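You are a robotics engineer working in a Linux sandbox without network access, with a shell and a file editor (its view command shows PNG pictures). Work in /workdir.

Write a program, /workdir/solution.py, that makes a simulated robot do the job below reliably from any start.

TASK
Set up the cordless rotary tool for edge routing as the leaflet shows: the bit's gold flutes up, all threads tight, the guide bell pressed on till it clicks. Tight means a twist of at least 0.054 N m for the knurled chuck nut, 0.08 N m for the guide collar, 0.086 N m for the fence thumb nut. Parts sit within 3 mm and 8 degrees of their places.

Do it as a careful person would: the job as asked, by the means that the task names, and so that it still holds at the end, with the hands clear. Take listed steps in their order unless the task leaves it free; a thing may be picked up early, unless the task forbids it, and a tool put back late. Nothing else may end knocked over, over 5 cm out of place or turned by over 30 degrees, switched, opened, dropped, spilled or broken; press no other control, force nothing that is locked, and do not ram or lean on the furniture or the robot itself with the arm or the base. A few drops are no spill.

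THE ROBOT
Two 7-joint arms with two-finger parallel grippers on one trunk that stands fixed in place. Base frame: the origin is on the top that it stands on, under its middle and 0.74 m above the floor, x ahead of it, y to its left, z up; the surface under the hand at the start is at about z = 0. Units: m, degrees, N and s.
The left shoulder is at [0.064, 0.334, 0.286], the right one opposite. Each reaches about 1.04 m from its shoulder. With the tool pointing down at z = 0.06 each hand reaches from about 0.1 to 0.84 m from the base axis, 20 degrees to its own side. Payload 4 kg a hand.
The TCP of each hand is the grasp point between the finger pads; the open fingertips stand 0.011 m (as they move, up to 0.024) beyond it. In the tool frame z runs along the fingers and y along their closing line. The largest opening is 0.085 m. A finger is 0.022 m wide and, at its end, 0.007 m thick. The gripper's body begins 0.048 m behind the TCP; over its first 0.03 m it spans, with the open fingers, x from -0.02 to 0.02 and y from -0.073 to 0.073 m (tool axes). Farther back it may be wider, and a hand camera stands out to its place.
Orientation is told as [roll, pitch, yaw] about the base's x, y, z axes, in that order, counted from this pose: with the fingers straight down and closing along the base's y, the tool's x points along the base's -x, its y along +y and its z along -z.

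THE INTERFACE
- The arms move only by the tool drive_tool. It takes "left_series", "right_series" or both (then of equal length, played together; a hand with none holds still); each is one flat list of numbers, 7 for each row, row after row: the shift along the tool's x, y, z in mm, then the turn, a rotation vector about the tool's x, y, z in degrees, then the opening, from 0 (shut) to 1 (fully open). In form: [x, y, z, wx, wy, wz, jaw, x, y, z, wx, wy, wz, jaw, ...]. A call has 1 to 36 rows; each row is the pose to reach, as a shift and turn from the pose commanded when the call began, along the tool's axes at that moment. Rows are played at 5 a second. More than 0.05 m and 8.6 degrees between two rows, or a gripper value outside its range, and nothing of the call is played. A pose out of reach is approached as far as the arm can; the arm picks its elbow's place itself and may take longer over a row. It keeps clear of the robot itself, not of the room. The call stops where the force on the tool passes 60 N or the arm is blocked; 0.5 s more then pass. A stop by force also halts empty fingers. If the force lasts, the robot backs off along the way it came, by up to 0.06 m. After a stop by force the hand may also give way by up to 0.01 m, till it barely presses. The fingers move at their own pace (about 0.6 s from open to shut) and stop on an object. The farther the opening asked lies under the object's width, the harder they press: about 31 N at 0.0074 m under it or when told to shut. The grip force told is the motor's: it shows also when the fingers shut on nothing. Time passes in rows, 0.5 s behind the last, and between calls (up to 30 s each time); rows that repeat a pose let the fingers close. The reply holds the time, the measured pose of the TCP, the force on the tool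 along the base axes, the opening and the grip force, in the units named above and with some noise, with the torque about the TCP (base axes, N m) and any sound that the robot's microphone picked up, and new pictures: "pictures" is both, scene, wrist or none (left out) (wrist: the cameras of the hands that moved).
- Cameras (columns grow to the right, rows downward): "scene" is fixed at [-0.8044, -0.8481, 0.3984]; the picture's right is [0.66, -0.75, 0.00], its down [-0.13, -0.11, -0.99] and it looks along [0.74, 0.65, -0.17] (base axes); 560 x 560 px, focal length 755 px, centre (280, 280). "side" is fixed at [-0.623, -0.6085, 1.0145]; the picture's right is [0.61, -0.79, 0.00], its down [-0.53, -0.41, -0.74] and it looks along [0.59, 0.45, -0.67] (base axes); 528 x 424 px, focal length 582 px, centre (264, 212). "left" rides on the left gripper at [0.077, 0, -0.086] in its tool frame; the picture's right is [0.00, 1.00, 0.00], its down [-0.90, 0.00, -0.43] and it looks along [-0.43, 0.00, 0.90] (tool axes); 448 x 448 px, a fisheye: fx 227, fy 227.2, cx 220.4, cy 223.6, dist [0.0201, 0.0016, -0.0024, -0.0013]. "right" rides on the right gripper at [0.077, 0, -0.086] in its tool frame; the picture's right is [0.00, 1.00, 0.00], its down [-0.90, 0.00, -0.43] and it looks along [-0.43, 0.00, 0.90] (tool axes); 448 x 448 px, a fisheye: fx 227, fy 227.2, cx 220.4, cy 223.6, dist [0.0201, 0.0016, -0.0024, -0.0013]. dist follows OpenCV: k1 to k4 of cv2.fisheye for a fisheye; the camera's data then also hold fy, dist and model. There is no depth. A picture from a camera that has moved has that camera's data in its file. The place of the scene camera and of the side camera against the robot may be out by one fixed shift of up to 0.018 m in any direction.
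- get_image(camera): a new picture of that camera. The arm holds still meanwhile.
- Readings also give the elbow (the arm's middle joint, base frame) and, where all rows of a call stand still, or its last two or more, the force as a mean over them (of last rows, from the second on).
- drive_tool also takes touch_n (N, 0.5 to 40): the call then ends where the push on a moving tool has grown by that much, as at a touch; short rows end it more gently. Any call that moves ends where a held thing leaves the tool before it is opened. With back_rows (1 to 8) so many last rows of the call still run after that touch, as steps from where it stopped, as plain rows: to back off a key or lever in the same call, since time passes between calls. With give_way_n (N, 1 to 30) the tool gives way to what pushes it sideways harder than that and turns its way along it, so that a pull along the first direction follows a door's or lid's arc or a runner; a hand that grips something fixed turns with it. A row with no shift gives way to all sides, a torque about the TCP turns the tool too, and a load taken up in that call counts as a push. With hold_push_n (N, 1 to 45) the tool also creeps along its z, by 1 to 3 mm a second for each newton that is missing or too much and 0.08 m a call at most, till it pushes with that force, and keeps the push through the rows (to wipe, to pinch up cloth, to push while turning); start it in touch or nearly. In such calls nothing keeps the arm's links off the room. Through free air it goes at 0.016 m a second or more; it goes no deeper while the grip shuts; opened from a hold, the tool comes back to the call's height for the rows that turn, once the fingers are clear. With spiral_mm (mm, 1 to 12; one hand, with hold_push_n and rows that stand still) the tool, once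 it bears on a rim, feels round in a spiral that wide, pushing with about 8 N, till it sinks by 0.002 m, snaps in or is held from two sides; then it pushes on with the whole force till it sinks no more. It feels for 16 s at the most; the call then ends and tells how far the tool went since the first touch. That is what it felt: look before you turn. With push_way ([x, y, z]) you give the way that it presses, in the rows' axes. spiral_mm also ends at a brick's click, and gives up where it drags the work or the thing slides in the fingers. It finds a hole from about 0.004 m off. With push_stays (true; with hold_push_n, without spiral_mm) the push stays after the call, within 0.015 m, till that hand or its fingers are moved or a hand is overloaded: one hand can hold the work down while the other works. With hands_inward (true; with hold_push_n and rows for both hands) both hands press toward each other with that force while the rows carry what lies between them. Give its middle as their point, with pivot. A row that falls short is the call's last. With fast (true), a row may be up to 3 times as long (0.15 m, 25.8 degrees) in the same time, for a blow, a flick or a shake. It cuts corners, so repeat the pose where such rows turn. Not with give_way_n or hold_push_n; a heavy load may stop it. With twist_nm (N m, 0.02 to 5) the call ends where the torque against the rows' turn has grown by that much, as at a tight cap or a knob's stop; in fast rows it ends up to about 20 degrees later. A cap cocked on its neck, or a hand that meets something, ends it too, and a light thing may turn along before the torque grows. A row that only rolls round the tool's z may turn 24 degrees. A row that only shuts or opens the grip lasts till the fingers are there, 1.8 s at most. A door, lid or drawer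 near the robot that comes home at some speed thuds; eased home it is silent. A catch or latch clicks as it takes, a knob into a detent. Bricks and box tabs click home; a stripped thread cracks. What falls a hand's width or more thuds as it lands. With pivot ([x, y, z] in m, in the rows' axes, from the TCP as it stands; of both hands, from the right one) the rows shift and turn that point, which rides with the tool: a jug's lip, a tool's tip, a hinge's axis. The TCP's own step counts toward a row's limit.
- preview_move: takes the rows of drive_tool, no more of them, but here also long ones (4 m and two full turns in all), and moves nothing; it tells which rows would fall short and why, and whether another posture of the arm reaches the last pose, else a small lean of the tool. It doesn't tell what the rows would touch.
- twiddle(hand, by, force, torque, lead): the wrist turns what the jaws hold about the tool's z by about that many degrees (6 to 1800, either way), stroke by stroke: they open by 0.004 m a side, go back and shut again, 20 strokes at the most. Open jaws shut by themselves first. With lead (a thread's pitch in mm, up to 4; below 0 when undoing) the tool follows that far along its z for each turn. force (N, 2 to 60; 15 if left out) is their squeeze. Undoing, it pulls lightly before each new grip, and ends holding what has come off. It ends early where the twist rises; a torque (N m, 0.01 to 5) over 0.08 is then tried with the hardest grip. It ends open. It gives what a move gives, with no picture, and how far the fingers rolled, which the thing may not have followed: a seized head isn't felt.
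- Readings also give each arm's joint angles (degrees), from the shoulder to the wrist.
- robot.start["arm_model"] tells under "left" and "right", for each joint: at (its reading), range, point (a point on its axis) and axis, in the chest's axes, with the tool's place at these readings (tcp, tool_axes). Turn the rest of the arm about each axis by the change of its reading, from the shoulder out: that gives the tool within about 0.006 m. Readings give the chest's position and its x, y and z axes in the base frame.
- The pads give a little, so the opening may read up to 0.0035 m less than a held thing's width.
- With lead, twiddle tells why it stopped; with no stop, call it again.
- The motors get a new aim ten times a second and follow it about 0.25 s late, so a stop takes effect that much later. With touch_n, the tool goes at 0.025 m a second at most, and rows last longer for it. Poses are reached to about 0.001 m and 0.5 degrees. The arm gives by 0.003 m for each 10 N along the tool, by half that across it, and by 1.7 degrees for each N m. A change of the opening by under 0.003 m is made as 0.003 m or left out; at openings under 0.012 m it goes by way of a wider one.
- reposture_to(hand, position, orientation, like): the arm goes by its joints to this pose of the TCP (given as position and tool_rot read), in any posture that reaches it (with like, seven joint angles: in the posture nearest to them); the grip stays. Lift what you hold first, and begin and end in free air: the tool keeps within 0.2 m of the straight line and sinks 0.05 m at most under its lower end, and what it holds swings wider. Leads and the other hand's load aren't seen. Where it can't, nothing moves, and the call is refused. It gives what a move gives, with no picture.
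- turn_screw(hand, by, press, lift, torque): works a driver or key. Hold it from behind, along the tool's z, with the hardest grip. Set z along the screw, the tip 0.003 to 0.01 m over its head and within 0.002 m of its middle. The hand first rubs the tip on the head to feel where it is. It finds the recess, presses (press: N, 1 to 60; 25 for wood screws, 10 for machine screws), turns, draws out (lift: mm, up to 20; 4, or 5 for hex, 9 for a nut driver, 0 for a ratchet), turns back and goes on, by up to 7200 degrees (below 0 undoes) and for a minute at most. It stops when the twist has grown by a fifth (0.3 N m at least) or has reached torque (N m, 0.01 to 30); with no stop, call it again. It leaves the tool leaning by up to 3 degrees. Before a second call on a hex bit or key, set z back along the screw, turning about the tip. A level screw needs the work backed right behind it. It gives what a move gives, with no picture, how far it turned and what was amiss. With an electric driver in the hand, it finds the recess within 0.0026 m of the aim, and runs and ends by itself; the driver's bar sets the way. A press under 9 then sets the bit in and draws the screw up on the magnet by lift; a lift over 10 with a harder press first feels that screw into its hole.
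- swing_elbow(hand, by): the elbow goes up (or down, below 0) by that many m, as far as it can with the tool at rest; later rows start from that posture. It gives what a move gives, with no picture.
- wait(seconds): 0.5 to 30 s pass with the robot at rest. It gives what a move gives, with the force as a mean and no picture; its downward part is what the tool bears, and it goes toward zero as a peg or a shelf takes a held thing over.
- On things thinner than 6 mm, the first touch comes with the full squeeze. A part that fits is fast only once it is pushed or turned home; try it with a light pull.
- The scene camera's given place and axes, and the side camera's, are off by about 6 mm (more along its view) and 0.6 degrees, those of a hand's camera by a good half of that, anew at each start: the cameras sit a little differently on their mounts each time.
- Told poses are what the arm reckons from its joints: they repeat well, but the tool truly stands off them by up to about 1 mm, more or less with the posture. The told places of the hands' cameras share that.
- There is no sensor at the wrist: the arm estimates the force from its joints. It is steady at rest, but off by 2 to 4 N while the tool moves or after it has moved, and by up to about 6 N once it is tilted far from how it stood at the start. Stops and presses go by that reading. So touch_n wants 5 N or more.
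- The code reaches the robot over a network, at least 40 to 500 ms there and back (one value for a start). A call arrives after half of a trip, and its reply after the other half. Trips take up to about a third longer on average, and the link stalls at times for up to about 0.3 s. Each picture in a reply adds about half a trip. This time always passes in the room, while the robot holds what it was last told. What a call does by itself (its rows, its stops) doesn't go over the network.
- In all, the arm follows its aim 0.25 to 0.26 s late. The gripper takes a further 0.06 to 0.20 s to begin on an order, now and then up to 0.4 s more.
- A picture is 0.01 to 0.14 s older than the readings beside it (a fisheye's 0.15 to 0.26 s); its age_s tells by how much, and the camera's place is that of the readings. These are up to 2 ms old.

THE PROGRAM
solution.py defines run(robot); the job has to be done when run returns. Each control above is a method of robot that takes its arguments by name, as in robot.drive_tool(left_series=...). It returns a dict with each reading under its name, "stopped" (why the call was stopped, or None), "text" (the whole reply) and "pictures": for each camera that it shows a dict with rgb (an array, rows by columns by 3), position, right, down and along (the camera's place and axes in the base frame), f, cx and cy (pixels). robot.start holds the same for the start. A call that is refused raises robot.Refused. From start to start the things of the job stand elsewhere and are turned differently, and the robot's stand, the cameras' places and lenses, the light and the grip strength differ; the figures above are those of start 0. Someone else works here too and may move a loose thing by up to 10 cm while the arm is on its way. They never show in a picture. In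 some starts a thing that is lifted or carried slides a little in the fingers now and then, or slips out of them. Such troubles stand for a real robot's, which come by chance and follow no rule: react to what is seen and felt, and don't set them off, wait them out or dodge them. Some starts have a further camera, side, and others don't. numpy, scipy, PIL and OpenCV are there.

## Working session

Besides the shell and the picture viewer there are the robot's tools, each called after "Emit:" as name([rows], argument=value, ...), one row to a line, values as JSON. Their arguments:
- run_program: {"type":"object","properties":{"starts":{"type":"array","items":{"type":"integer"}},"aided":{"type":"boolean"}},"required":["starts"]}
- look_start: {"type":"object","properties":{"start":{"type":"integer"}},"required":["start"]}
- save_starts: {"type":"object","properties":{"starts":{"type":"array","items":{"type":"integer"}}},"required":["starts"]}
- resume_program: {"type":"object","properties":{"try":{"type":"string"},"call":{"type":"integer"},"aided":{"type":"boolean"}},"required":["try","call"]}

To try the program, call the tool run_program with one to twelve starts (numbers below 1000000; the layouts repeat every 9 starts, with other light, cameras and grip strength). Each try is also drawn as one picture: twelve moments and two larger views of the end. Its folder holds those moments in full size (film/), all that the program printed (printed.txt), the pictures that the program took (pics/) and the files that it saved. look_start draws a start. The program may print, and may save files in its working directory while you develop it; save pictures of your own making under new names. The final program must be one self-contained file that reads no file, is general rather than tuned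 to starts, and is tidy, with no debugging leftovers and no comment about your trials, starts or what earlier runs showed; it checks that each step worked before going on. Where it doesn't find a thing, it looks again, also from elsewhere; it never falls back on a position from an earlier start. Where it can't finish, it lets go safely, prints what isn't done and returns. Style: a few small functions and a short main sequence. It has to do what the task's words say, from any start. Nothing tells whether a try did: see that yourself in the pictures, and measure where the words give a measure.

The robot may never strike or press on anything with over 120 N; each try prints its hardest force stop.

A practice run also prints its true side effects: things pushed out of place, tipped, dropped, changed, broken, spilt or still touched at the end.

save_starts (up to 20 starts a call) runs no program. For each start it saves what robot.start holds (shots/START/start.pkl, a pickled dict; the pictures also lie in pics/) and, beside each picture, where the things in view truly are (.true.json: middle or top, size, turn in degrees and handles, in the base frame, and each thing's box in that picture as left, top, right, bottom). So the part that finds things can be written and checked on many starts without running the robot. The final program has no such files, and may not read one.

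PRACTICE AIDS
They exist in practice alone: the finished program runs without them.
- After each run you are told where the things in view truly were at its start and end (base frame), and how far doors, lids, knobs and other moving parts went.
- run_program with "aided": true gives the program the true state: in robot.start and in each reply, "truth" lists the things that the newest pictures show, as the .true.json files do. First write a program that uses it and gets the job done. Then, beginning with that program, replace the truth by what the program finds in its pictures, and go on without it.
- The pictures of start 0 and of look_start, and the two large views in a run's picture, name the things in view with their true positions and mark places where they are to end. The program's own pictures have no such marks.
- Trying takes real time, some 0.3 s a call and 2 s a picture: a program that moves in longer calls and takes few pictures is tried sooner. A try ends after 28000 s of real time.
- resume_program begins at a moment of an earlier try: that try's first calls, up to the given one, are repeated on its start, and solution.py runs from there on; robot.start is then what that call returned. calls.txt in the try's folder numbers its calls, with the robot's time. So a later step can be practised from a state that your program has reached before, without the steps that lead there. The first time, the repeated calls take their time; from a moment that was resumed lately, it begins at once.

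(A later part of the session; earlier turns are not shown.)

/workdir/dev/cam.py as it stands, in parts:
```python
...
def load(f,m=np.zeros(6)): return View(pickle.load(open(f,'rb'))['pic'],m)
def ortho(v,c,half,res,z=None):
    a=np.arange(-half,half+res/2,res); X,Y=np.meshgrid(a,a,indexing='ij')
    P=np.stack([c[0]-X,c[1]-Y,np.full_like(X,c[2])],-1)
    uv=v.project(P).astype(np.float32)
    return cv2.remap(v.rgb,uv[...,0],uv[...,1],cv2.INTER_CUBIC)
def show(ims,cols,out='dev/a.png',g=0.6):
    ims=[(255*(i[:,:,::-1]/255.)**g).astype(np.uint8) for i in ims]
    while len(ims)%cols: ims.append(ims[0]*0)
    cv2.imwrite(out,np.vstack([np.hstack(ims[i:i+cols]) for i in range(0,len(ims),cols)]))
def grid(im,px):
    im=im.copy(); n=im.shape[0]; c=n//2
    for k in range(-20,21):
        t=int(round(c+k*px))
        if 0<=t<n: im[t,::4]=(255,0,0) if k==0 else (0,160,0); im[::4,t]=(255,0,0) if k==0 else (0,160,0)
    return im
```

View /workdir/dev/a.png

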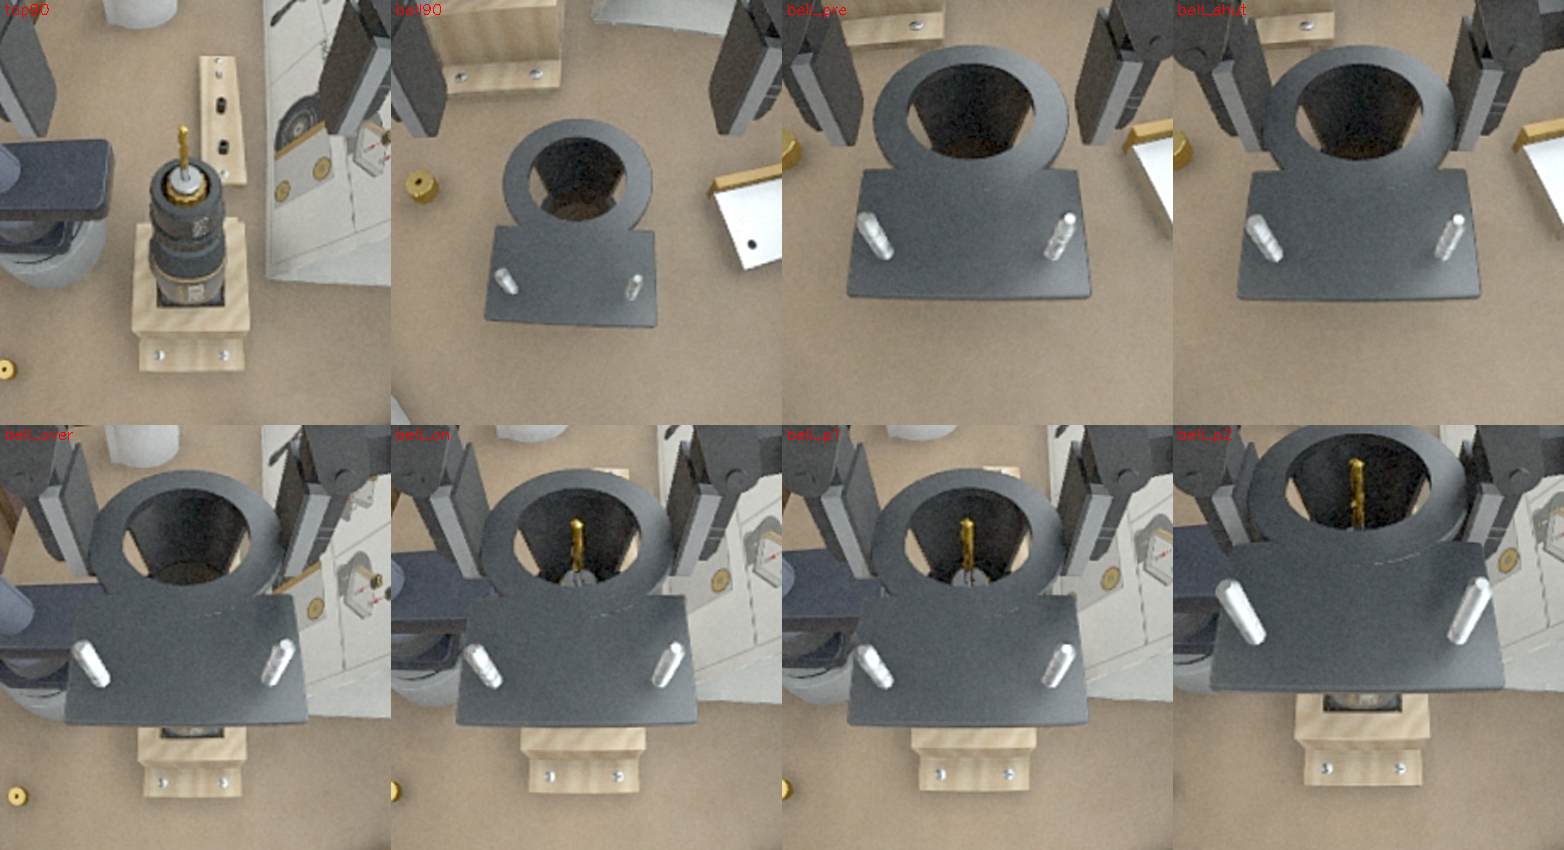

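```bash
cd /workdir; cat dev/lib.py
```

```text
import numpy as np, cv2
from scipy.optimize import least_squares
from scipy.spatial.transform import Rotation as Rot
np.set_printoptions(precision=2,suppress=True,linewidth=200)
MM=0.001
UP=np.array([0,0,1.])
DOWN=np.diag([-1.,1.,-1.])
def posed(yaw=0,lean=0):
    return Rot.from_euler('ZY',[yaw,lean],degrees=True).as_matrix()@DOWN
class View:
    def __init__(s,pic,mount):
        s.rgb=pic['rgb']; s.k=np.array(pic['dist']); s.f=np.array([pic['f'],pic['fy']]); s.c=np.array([pic['cx'],pic['cy']])
        s.R0=Rot.from_matrix(np.array([pic['right'],pic['down'],pic['along']]).T).as_matrix(); s.p0=np.array(pic['position']); s.set(mount)
    def set(s,m):
        s.p=s.p0+s.R0@m[:3]; s.R=s.R0@Rot.from_rotvec(m[3:]).as_matrix(); return s
    def project(s,P):
        q=(np.asarray(P)-s.p)@s.R; r=np.hypot(q[...,0],q[...,1])+1e-12; t=np.arctan2(r,q[...,2]); t2=t*t
        d=t*(1+t2*(s.k[0]+t2*(s.k[1]+t2*(s.k[2]+t2*s.k[3]))))
        return q[...,:2]*(d/r)[...,None]*s.f+s.c
    def ray(s,uv):
        x=(np.asarray(uv,float)-s.c)/s.f; d=np.linalg.norm(x,axis=-1)+1e-12; t=d.copy()
        for _ in range(6): t2=t*t; t=d/(1+t2*(s.k[0]+t2*(s.k[1]+t2*(s.k[2]+t2*s.k[3]))))
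        return np.concatenate([x*(np.sin(t)/d)[...,None],np.cos(t)[...,None]],-1)@s.R.T
    def plane(s,uv,z):
        d=s.ray(uv); return s.p+d*((z-s.p[2])/d[...,2])[...,None]
def sample(img,uv):
    uv=uv.astype(np.float32); sh=uv.shape[:-1]; uv=uv.reshape(-1,uv.shape[-2],2)
    return cv2.remap(img,uv[...,0],uv[...,1],cv2.INTER_CUBIC).reshape(sh+img.shape[2:])
def ring_fit(v,c,rings,reach):
    res=np.linalg.norm(np.array(c)-v.p)/227/4
    half=reach+max(r for r,_ in rings)+8*res; n=int(half/res); a=np.arange(-n,n+1)*res
    X,Y=np.meshgrid(a,a,indexing='ij')
    img=sample(np.sqrt(v.rgb.astype(np.float32).mean(2)),v.project(np.stack([X,Y,0*X],-1)+c))
    img=cv2.GaussianBlur(img,(0,0),1.5); gx,gy=np.gradient(img)
    g=np.hypot(gx,gy); soft=np.percentile(g,90); gx,gy=gx/np.sqrt(g*g+soft**2),gy/np.sqrt(g*g+soft**2)
    m=int(reach/res); S=0
    for r,sign in rings:
        for t in np.linspace(0,2*np.pi,48,endpoint=False):
            e=np.array([np.cos(t),np.sin(t)]); o=n+e*r/res
            d=sum(e[k]*cv2.getRectSubPix(G.astype(np.float32),(2*m+1,2*m+1),(o[1],o[0])) for k,G in enumerate((gx,gy)))
            S=S+(d*sign if sign else abs(d))/48/len(rings)
    i,j=np.unravel_index(np.argmax(S[1:-1,1:-1]),(2*m-1,2*m-1)); i+=1; j+=1
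    sub=lambda a,b,c:np.clip(0.5*(a-c)/(a-2*b+c),-1,1)
    return np.array(c)+[(i-m+sub(*S[i-1:i+2,j]))*res,(j-m+sub(*S[i,j-1:j+2]))*res,0],S[i,j]
RINGS={'shaft':[(.0027,1),(.0044,-1)],'collet':[(.0017,1),(.0037,0)],'nut':[(.0019,1),(.0064,0)],'collar':[(.0108,1),(.0148,0)],
 'thumb':[(.0019,1),(.008,0)],'bell':[(.018,0),(.0275,0)],'hole':[(.0024,1)]}
class Hand:
    def __init__(s,robot,side):
        s.robot=robot; s.side=side; s.sign=1 if side=='left' else -1
        s.read(robot.start); s.jaw=s.width; s.sync(); s.mount=np.zeros(6); s.marks=[]
    def sync(s): s.aim,s.aim_R=s.p.copy(),s.R.copy()
    def read(s,r):
        s.reply=r
        s.p=np.array(r[s.side+'_position']); s.R=Rot.from_euler('xyz',r[s.side+'_tool_rot'],degrees=True).as_matrix()@DOWN
        s.force=np.array(r[s.side+'_contact_force']); s.width=r[s.side+'_grip_width']; s.q=r[s.side+'_joint angles']
        return r
    def say(s,w):
        r=s.reply
        print(s.side[0],w,s.p*1000,'err',(s.p-s.aim)*1000,'f',s.force,'tz',r[s.side+'_wrist_torque'][2],'w',s.width,r[s.side+'_grasp_force'],'q',np.round(s.q).astype(int),'|'.join(l for l in r['text'].split('\n') if not l.startswith(('left_','right_','chest','t:','left joints','right joints'))))
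    def move(s,p=None,R=None,jaw=None,step=0.025,turn=8.0,hold=0,**k):
        p=s.aim if p is None else np.array(p,float); R=s.aim_R if R is None else R
        if jaw is not None: s.jaw=jaw
        d=s.aim_R.T@(p-s.aim); w=Rot.from_matrix(s.aim_R.T@R).as_rotvec(degrees=True)
        n=int(min(36-hold,max(1,np.ceil(np.linalg.norm(d)/step),np.ceil(np.linalg.norm(w)/turn))))
        rows=[[*(d*1000*i/n),*(w*i/n),min(1,s.jaw/0.085)] for i in list(range(1,n+1))+[n]*hold]
        r=s.read(s.robot.drive_tool(**{s.side+'_series':[float(x) for x in np.ravel(rows)]},**k))
        s.aim,s.aim_R=p,R
        if r['stopped'] or np.linalg.norm(s.p-s.aim)>0.003: s.say('STOP'); s.sync(); return False
        return True
    def settle(s,p,R=None,tol=0.0002,tries=6):
        R=s.aim_R if R is None else R
        s.move(p+s.aim-s.p,R)
        for i in range(tries):
            e=p-s.p
            if np.linalg.norm(e[:2])<tol: break
            s.move(s.aim+e*0.8)
        print('  settle',i,(s.p-p)*1000)
    def reposture(s,p,yaw,like):
        s.read(s.robot.reposture_to(hand=s.side,position=[float(x) for x in p],orientation=[0,0,float(yaw)],like=like)); s.aim,s.aim_R=np.array(p,float),posed(yaw); s.say('rep')
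    def look(s,name=None):
        s.read(s.robot.wait(seconds=0.5))
        pic=s.robot.get_image(camera=s.side)['pictures'][s.side]
        if name: 
            import pickle; pickle.dump(dict(pic=pic,p=s.p,R=s.R,mount=s.mount,width=s.width),open(name+'.pkl','wb'))
        return View(pic,s.mount)
    def solve(s):
        sc=np.r_[[0.003]*3,[0.005]*3]
        def f(x):
            o=[x[:6]*0.4]
            for k,(P,obs) in enumerate(s.marks):
                o.append([x[8+3*k]*0.4/0.5])
                for v,uv in obs: o.append(v.set(x[:6]*sc).project(P+x[6+3*k:9+3*k]*MM)-uv)
            return np.concatenate(o)
        x=least_squares(f,np.zeros(6+3*len(s.marks)),loss='soft_l1',f_scale=0.5).x; s.mount=x[:6]*sc
        P=s.marks[-1][0]+x[-3:]*MM
        print('  mount',s.mount[:3]*1000,np.degrees(s.mount[3:]),'P',P*1000,'res',*[(v.plane(uv,P[2])-P)[:2]*1000 for v,uv in s.marks[-1][1]])
        return P
    def locate(s,name,guess,z,yaws,reach=0.006):
        obs=[]; guess=np.array(guess)
        for i,y in enumerate(yaws):
            s.move([guess[0],guess[1],z],posed(y)); v=s.look(f'{name}{i}')
            P,sc=ring_fit(v,guess,RINGS[name],reach); obs.append((v,v.project(P))); print('  ',name,y,P*1000,round(sc,2),s.q)
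        s.marks.append((guess,obs)); return s.solve()
def ready(h):
    h.reposture([0.23,h.sign*0.16,0.42],h.sign*50,[45,-18,0,92,0,105,85])
def park(h):
    h.reposture([0.06,h.sign*0.57,0.42],h.sign*180,[-90,-18,0,92,0,105,90]); h.move([0.06,h.sign*0.75,0.42])
def unpark(h):
    h.move([0.06,h.sign*0.57,0.42]); ready(h)
def startup(L,R):
    R.move([0.25,R.p[1],0.45]); L.move([0.25,L.p[1],0.45]); L.move([0.23,0.16,0.42],posed(50)); ready(L); park(L); ready(R)
def truth(robot):
    T={}
    for t in robot.start['truth']: T.setdefault(t['name'].split()[-1] if 'thumb' not in t['name'] else 'thumb',[]).append(np.array([*t['centre'][:2],t['foot_top_z'][1]]))
    return T
def rod_side(v,c,z0,z1,radius,reach,chan):
    """lateral position of an upright rod: returns a point on the plane through camera and rod, normal, score"""
    c=np.array(c,float); d=(c-v.p)[:2]; n=np.array([-d[1],d[0],0])/np.linalg.norm(d)
    res=0.0001; m=int((reach+3*radius)/res); a=np.arange(-m,m+1)*res; zs=np.linspace(z0,z1,30)
    P=np.array([c[0],c[1],0])+zs[:,None,None]*UP+a[None,:,None]*n
    prof=sample(chan,v.project(P)).mean(0)
    t=np.arange(-int(3*radius/res),int(3*radius/res)+1)*res/radius/0.9
    k=(1-t*t)*np.exp(-t*t/2); k-=k.mean(); s=np.convolve(prof,k/abs(k).sum(),'valid'); i=np.argmax(s)
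    return c+n*(i-(len(s)-1)/2)*res,n,s[i]
def gold(v):
    x=v.rgb.astype(np.float32)+8; return np.log((x[...,0]+x[...,1])/2/x[...,2])
def cross(sides):
    A=np.array([n[:2] for _,n,_ in sides]); b=np.array([p@n for p,n,_ in sides]); x=np.linalg.lstsq(A,b,rcond=None)[0]
    print('  rod',x*1000,(A@x-b)*1000,np.array([s for *_,s in sides])); return x
def grab(h,P,depth,jaw,name):
    h.move(jaw=jaw,hold=2); h.settle(P+depth*UP); h.look(name+'_pre')
    off=h.R.T@(P-h.p); h.move(jaw=0,hold=3); h.say('shut'); off=h.R.T@(P-h.p); print('off',off*1000); off[1]=0; h.look(name+'_shut')
    return off
def lower(h,dist,step=0.002,force=6):
    for i in range(int(round(dist/step))):
        ok=h.move(h.aim-step*UP,touch_n=force)
        if not ok: break
    h.say('low')
def release(h,jaw,up=0.03):
    h.move(jaw=jaw,hold=2); h.move(h.aim+up*UP)
def collet(A,T,st):
    A.move(T['tool'][0]+[0,0,0.1],posed(-80))
    S=st['S']=A.locate('shaft',T['tool'][0],0.19,[-80,-20,40],0.012)
    A.move(A.aim+0.04*UP); A.move([*T['collet'][0][:2],0.23])
    C=A.locate('collet',T['collet'][0],0.09,[40,0,-40])
    off=grab(A,C,0.017,0.018,'collet')
    A.move(A.aim+0.02*UP,step=0.005)
    A.move([*A.aim[:2],0.24]); A.move([*S[:2],0.24]); 
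    A.settle(S+0.022*UP-A.aim_R@off); lower(A,0.016); release(A,0.02)
def bit(A,T,st):
    A.move(jaw=0.085); S=st['S']
    C=st['C']=A.locate('collet',S+0.008*UP,0.2,[-40,0,40])
    B=T['bit'][0]; A.move(A.aim+0.04*UP); A.move([*B[:2],0.23]); V=[]
    for y in (45,0,-45): A.move([*B[:2],0.09],posed(y)); V.append(A.look(f'bit{len(V)}'))
    top=cross([rod_side(v,B,0.056,0.069,0.0016,0.003,gold(v)) for v in V]); low=cross([rod_side(v,B,0.044,0.056,0.0016,0.003,gold(v)) for v in V])
    B=np.array([*(top+low)/2,0.012]); off=grab(A,B,0.05,0.016,'bit')
    A.move(A.aim+0.02*UP,step=0.005); A.look('bit_up')
    A.move([*A.aim[:2],0.26]); A.move([*S[:2],0.26]); A.settle(C+0.012*UP-A.aim_R@off); A.look('bit_over')
    A.settle(C+0.002*UP-A.aim_R@off); A.look('bit_near'); lower(A,0.028); A.look('bit_in'); release(A,0.016,0.035); A.move(jaw=0.085,hold=2); A.look('bit_done')
def nut(A,T,st):
    S=st['S']; V=[]
    for y in (-45,0,45): A.move([*S[:2],0.225],posed(y)); V.append(A.look(f'tip{len(V)}'))
    top=cross([rod_side(v,S,0.2,0.212,0.0016,0.003,gold(v)) for v in V]); low=cross([rod_side(v,S,0.188,0.2,0.0016,0.003,gold(v)) for v in V])
    N=T['nut'][0]; A.move(A.aim+0.04*UP); A.move([*N[:2],0.25])
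    N=A.locate('nut',N,0.07,[45,0,-45]); off=grab(A,N,0.012,0.026,'nut')
    A.move(A.aim+0.02*UP,step=0.005); A.look('nut_up')
    A.move([*A.aim[:2],0.28]); A.move([*S[:2],0.28]); A.settle(np.array([*top,0.24])-A.aim_R@off); A.look('nut_over')
    lower(A,0.016,0.004); A.settle(np.array([*top,0.222])-A.aim_R@off);  lower(A,0.014); A.look('nut_thru')
    A.settle(np.array([*S[:2],0.2])-A.aim_R@off); lower(A,0.03); A.look('nut_on')
def twid(h,by,**k):
    r=h.read(h.robot.twiddle(hand=h.side,by=by,**k)); h.say('twid'); h.sync(); h.jaw=h.width; return r
import pickle,os
def save(name,L,A,st):
    pickle.dump(([{k:v for k,v in h.__dict__.items() if k not in('robot','reply')} for h in (L,A)],st),open(name+'.state','wb'))
def down(h,dist,step=0.002,lag=0.0015):
    for i in range(int(round(dist/step))):
        h.move(h.aim-step*UP)
        if h.p[2]-h.aim[2]>lag: break
    h.say('down')
def save(name,L,A,st):
    pickle.dump(([{k:v for k,v in h.__dict__.items() if k not in('robot','reply','marks')} for h in (L,A)],st),open(name+'.state','wb'))
def restore(f,L,A):
    hs,st=pickle.load(open(f,'rb')); L.__dict__.update(hs[0]); A.__dict__.update(hs[1]); return st
```

```bash
cd /workdir; ls; ls runs; sed -n '/^def run/,$p' solution.py; cat dev/view.py; cat dev/cam.py
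```

```text
dev
pics
runs
shots
solution.py
start0
002_start0
003_start17
004_start17
005_start7
006_start7
007_start4
007_start7
008_start17
009_start17
010_start17
011_start17
def run(robot):
    L=Hand(robot,'left'); A=Hand(robot,'right'); st={}
    L.aim_R=posed(50); S=np.array([.125,-.05,.1745])
    L.move([*S[:2],0.30]); 
    for y in (30,90,150): L.move([*S[:2],0.23],posed(y)); L.look(f'top{y}')
    L.move(L.aim+0.04*UP); L.move([0.12,-0.17,0.27],posed(150)); L.move([0.12,-0.17,0.15])
    L.locate('thumb',[0.093,-0.186,0.014],0.07,[200,160,0+130],0.012)
    L.move(L.aim+0.08*UP); L.move([0.18,-0.2,0.15],posed(90))
    B=np.array([0.1785,-0.206,0.054]); obs=[]
    for y in (140,90,30):
        L.move([*B[:2],0.1],posed(y)); v=L.look(f'bell{y}'); P,s=ring_fit(v,B,RINGS['bell'],0.008); print(P*1000,s); obs.append((v,v.project(P)))
    B=least_squares(lambda P:np.concatenate([v.project(P)-uv for v,uv in obs]),B,x_scale=0.001).x; print('bell',B*1000)
    L.move([*B[:2],0.1],posed(88))
    off=grab(L,B,0.008,0.07,'bell'); L.move([*B[:2],0.3]); L.look('bell_up'); L.move([*S[:2],0.3],posed(90))
    L.settle(np.array([*S[:2],0.245])-L.aim_R@off); L.look('bell_over')
    L.settle(np.array([*S[:2],0.234])-L.aim_R@off); down(L,0.04,lag=0.002); L.look('bell_on')
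    r=L.read(robot.drive_tool(left_series=[0,0,0,0,0,0,0]*10,hold_push_n=20)); L.say('push'); L.sync(); L.look('bell_p1')
    r=L.read(robot.drive_tool(left_series=[0,0,0,0,0,0,0]*10,hold_push_n=35)); L.say('push'); L.sync(); L.look('bell_p2')
    st['off']=off; save('a',L,A,st)
import sys,pickle,numpy as np,cv2
def load(f):
    if f.endswith('.pkl'): return pickle.load(open(f,'rb'))['pic']['rgb'][:,:,::-1].copy()
    return cv2.imread(f)
def bright(im,g=0.6):
    return (255*(im/255.)**g).astype(np.uint8)
if __name__=='__main__':
    out=sys.argv[1]; cols=int(sys.argv[2]); sc=float(sys.argv[3]); crop=eval(sys.argv[4]); flip=int(sys.argv[5])
    ims=[]
    for f in sys.argv[6:]:
        im=bright(load(f))
        if crop: im=im[crop[1]:crop[3],crop[0]:crop[2]]
        im=cv2.resize(im,None,fx=sc,fy=sc,interpolation=cv2.INTER_CUBIC)
        if flip: im=im[::-1,::-1].copy()
        cv2.putText(im,f.split('/')[-1][:-4],(4,14),0,0.5,(0,0,255),1)
        ims.append(im)
    while len(ims)%cols: ims.append(ims[0]*0)
    cv2.imwrite(out,np.vstack([np.hstack(ims[i:i+cols]) for i in range(0,len(ims),cols)]))
import numpy as np, cv2, pickle, glob
from scipy.spatial.transform import Rotation as Rot
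from scipy.optimize import least_squares
np.set_printoptions(precision=2,suppress=True,linewidth=200)
class View:
    def __init__(s,pic,mount=np.zeros(6)):
        s.pic=pic; s.rgb=pic['rgb']; s.k=np.array(pic['dist']); s.f=np.array([pic['f'],pic['fy']]); s.c=np.array([pic['cx'],pic['cy']])
        s.R0=Rot.from_matrix(np.array([pic['right'],pic['down'],pic['along']]).T).as_matrix(); s.p0=np.array(pic['position']); s.set(mount)
    def set(s,m):
        s.p=s.p0+s.R0@m[:3]; s.R=s.R0@Rot.from_rotvec(m[3:]).as_matrix(); return s
    def project(s,P):
        q=(np.asarray(P)-s.p)@s.R; r=np.hypot(q[...,0],q[...,1])+1e-12; t=np.arctan2(r,q[...,2]); t2=t*t
        d=t*(1+t2*(s.k[0]+t2*(s.k[1]+t2*(s.k[2]+t2*s.k[3]))))
        return q[...,:2]*(d/r)[...,None]*s.f+s.c
    def ray(s,uv):
        x=(np.asarray(uv,float)-s.c)/s.f; d=np.linalg.norm(x,axis=-1)+1e-12; t=d.copy()
        for _ in range(6): t2=t*t; t=d/(1+t2*(s.k[0]+t2*(s.k[1]+t2*(s.k[2]+t2*s.k[3]))))
        return np.concatenate([x*(np.sin(t)/d)[...,None],np.cos(t)[...,None]],-1)@s.R.T
    def plane(s,uv,z):
        d=s.ray(uv); return s.p+d*((z-s.p[2])/d[...,2])[...,None]
def load(f,m=np.zeros(6)): return View(pickle.load(open(f,'rb'))['pic'],m)
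def ortho(v,c,half,res,z=None):
    a=np.arange(-half,half+res/2,res); X,Y=np.meshgrid(a,a,indexing='ij')
    P=np.stack([c[0]-X,c[1]-Y,np.full_like(X,c[2])],-1)
    uv=v.project(P).astype(np.float32)
    return cv2.remap(v.rgb,uv[...,0],uv[...,1],cv2.INTER_CUBIC)
def show(ims,cols,out='dev/a.png',g=0.6):
    ims=[(255*(i[:,:,::-1]/255.)**g).astype(np.uint8) for i in ims]
    while len(ims)%cols: ims.append(ims[0]*0)
    cv2.imwrite(out,np.vstack([np.hstack(ims[i:i+cols]) for i in range(0,len(ims),cols)]))
def grid(im,px):
    im=im.copy(); n=im.shape[0]; c=n//2
    for k in range(-20,21):
        t=int(round(c+k*px))
        if 0<=t<n: im[t,::4]=(255,0,0) if k==0 else (0,160,0); im[::4,t]=(255,0,0) if k==0 else (0,160,0)
    return im
```

```bash
cd /workdir; ls runs/011_start17 runs/011_start17/film; tail -30 runs/011_start17/calls.txt | cut -c1-200; cat shots/17/pics/*scene*.true.json | head -c 4000; ls shots/17 shots/17/pics
```

```text
runs/011_start17:
a.state
bell140.pkl
bell30.pkl
bell90.pkl
bell_on.pkl
bell_over.pkl
bell_p1.pkl
bell_p2.pkl
bell_pre.pkl
bell_shut.pkl
bell_up.pkl
calls.txt
film
film.png
pics
printed.txt
solution.py
thumb0.pkl
thumb1.pkl
thumb2.pkl
top150.pkl
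top30.pkl
top90.pkl

runs/011_start17/film:
00_303s.png
01_327s.png
02_344s.png
03_362s.png
04_403s.png
05_443s.png
06_443s.png
07_470s.png
08_495s.png
09_522s.png
10_550s.png
11_558s.png
344 532.2 s drive_tool
345 533.0 s drive_tool
346 533.8 s drive_tool
347 534.6 s drive_tool
348 535.4 s drive_tool
349 536.2 s drive_tool
350 537.0 s drive_tool
351 537.7 s drive_tool
352 538.5 s drive_tool
353 539.3 s drive_tool
354 540.1 s drive_tool
355 540.9 s drive_tool
356 541.6 s drive_tool
357 542.4 s drive_tool
358 543.3 s drive_tool
359 544.1 s drive_tool
360 544.9 s drive_tool
361 545.7 s drive_tool
362 546.5 s drive_tool
363 547.2 s drive_tool
364 548.2 s drive_tool
365 549.0 s drive_tool
366 550.1 s wait
367 550.1 s get_image
368 552.8 s drive_tool
369 553.9 s wait
370 553.9 s get_image
371 556.6 s drive_tool
372 557.6 s wait
373 557.7 s get_image
{"time_s": 0.0, "things": [{"name": "collet", "centre": [0.155, 0.08, 0.023], "size": [0.007, 0.007, 0.02], "yaw": -90.0, "tilt": 0, "foot_top_z": [0.013, 0.033]}, {"name": "fluted trimming bit", "centre": [0.155, 0.13, 0.041], "size": [0.003, 0.003, 0.058], "yaw": -90.0, "tilt": 0, "foot_top_z": [0.012, 0.07]}, {"name": "edge fence", "centre": [0.28, -0.203, 0.009], "size": [0.048, 0.058, 0.017], "yaw": -76.0, "tilt": 0, "foot_top_z": [0.0, 0.017], "box": [151, 441, 198, 491]}, {"name": "knurled chuck nut", "centre": [0.148, 0.156, 0.023], "size": [0.015, 0.015, 0.022], "yaw": -91.0, "tilt": 0, "foot_top_z": [0.012, 0.034], "box": [362, 304, 374, 314]}, {"name": "guide collar", "centre": [0.055, 0.103, 0.017], "size": [0.033, 0.034, 0.033], "yaw": -70.0, "tilt": 0, "foot_top_z": [0.0, 0.033], "box": [305, 253, 327, 276]}, {"name": "guide bell", "centre": [0.178, -0.221, 0.036], "size": [0.085, 0.058, 0.072], "yaw": -92.0, "tilt":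 0, "foot_top_z": [0.0, 0.072], "box": [104, 384, 169, 433]}, {"name": "fence thumb nut", "centre": [0.093, -0.186, 0.007], "size": [0.016, 0.016, 0.014], "yaw": -108.0, "tilt": 0, "foot_top_z": [0.0, 0.014], "box": [143, 340, 154, 351]}, {"name": "fence thumb nut", "centre": [-0.025, -0.122, 0.007], "size": [0.016, 0.016, 0.014], "yaw": -112.0, "tilt": 0, "foot_top_z": [0.0, 0.014], "box": [160, 256, 171, 267]}, {"name": "edge guide leaflet", "centre": [0.303, 0.159, 0.133], "size": [0.42, 0.193, 0.265], "yaw": -96.0, "tilt": 0, "foot_top_z": [0.0, 0.265], "box": [256, 313, 531, 503]}, {"name": "cordless rotary tool", "centre": [0.125, -0.05, 0.087], "size": [0.046, 0.046, 0.161], "yaw": -90.0, "tilt": 0, "foot_top_z": [0.006, 0.167], "box": [218, 317, 255, 354]}]}shots/17:
pics
start.pkl

shots/17/pics:
000_left.json
000_left.png
000_left.true.json
000_right.json
000_right.png
000_right.true.json
000_scene.json
000_scene.png
000_scene.true.json
000_side.json
000_side.png
000_side.true.json
```

```bash
cd /workdir; python3 dev/view.py dev/a.png 3 1.2 "None" 0 runs/011_start17/bell140.pkl runs/011_start17/bell_pre.pkl runs/011_start17/bell_up.pkl runs/011_start17/bell_over.pkl runs/011_start17/bell_on.pkl runs/011_start17/bell_p2.pkl
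```

```text
(no output)
```

View /workdir/dev/a.png

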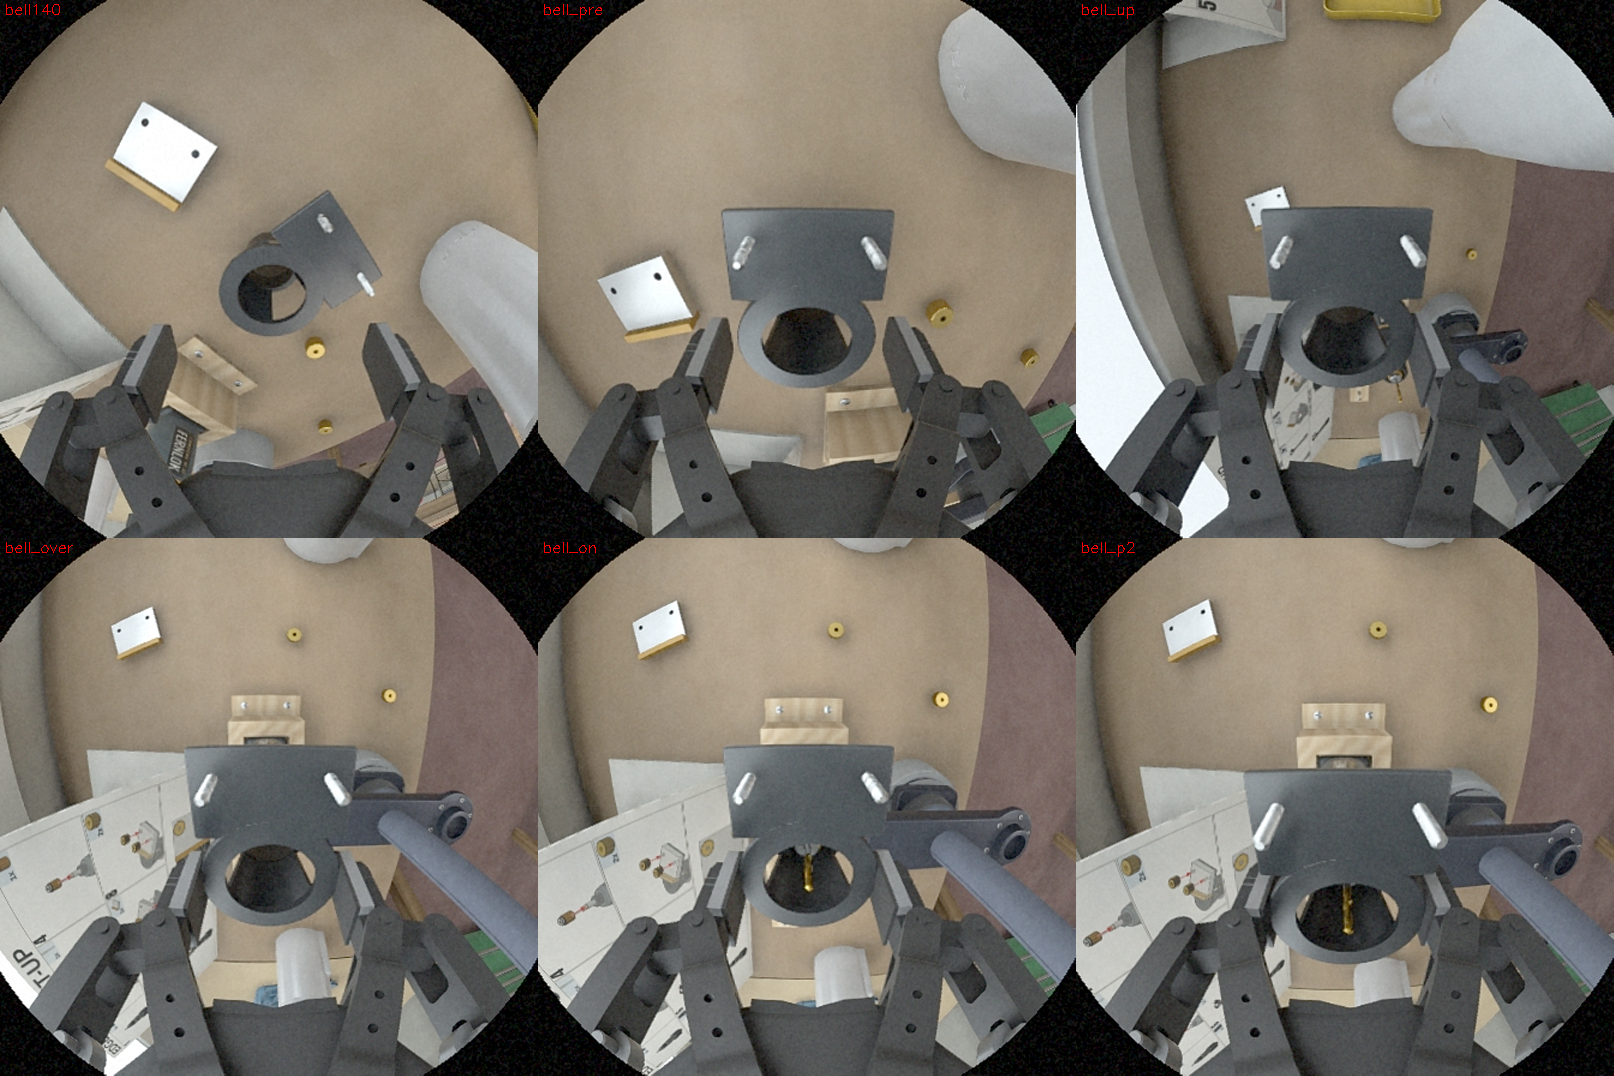

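```bash
cd /workdir; cat runs/011_start17/printed.txt | cut -c1-260 | tail -40; cat > dev/t1.py <<'E'
import sys; sys.path.insert(0,'dev')
from cam import *
m=np.r_[np.array([-1.79,-3.67,0.26])*1e-3,np.radians([.07,-.04,0])]
D='runs/011_start17/'
ims=[]
for z in (0.052,0.055):
  for f in ('bell140','bell90','bell30'):
    v=load(D+f+'.pkl',m); ims.append(grid(ortho(v,[.178,-.221,z],0.05,0.0002),50))
show(ims,3)
E
python3 dev/t1.py
```

```text
   thumb 200 [  89.92 -189.46   14.  ] 0.96 [92.6, 43.1, 10.5, 90.2, -9.5, 47.7, -98.3]
   thumb 160 [  88.44 -186.21   14.  ] 0.97 [86.3, 43.0, -0.1, 89.8, 0.4, 47.2, -66.9]
   thumb 130 [  89.06 -183.98   14.  ] 0.87 [81.3, 43.5, -8.2, 89.6, 7.9, 47.6, -42.9]
  mount [-1.79 -3.67  0.26] [ 0.07 -0.04  0.  ] P [  93.41 -186.06   14.04] res [ 0.07 -0.07] [-0.11  0.16] [ 0.02 -0.08]
[ 179.33 -206.29   54.  ] 0.46197510287419447
[ 177.5  -206.58   54.  ] 0.4664698334465932
[ 176.46 -207.01   54.  ] 0.4847243137753771
bell [ 177.8  -205.54   51.48]
  settle 5 [-0.4  -0.06  0.02]
l shut [ 177.7 -205.7   59.7] err [ 0.01 -0.01  0.64] f [ 1.1 -0.2 -0.4] tz -0.14 w 0.0577 36.9 q [ 67  49 -18  82  18  52   1] 
off [-0.15 -0.1   8.22]
  settle 5 [ 0.2  -0.15  0.38]
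  settle 5 [-0.3  -0.05  0.08]
l down [125.1 -50.1 214.4] err [-0.12 -0.    2.71] f [-0.7  0.8  5.2] tz -0.03 w 0.0577 36.6 q [ 61  18 -25 105   9  58   1] 
l push [125.5 -50.9 214.1] err [ 0.28 -0.8   2.41] f [-1.7  3.5 20.3] tz -0.05 w 0.0577 36.6 q [ 61  18 -25 105   9  58   1] 
l push [125.6 -52.2 194.4] err [  0.1  -1.3 -19.7] f [ 0.1  1.8 25.6] tz -0.04 w 0.0577 35.8 q [ 61  20 -24 107  10  54   0] heard: snap
```

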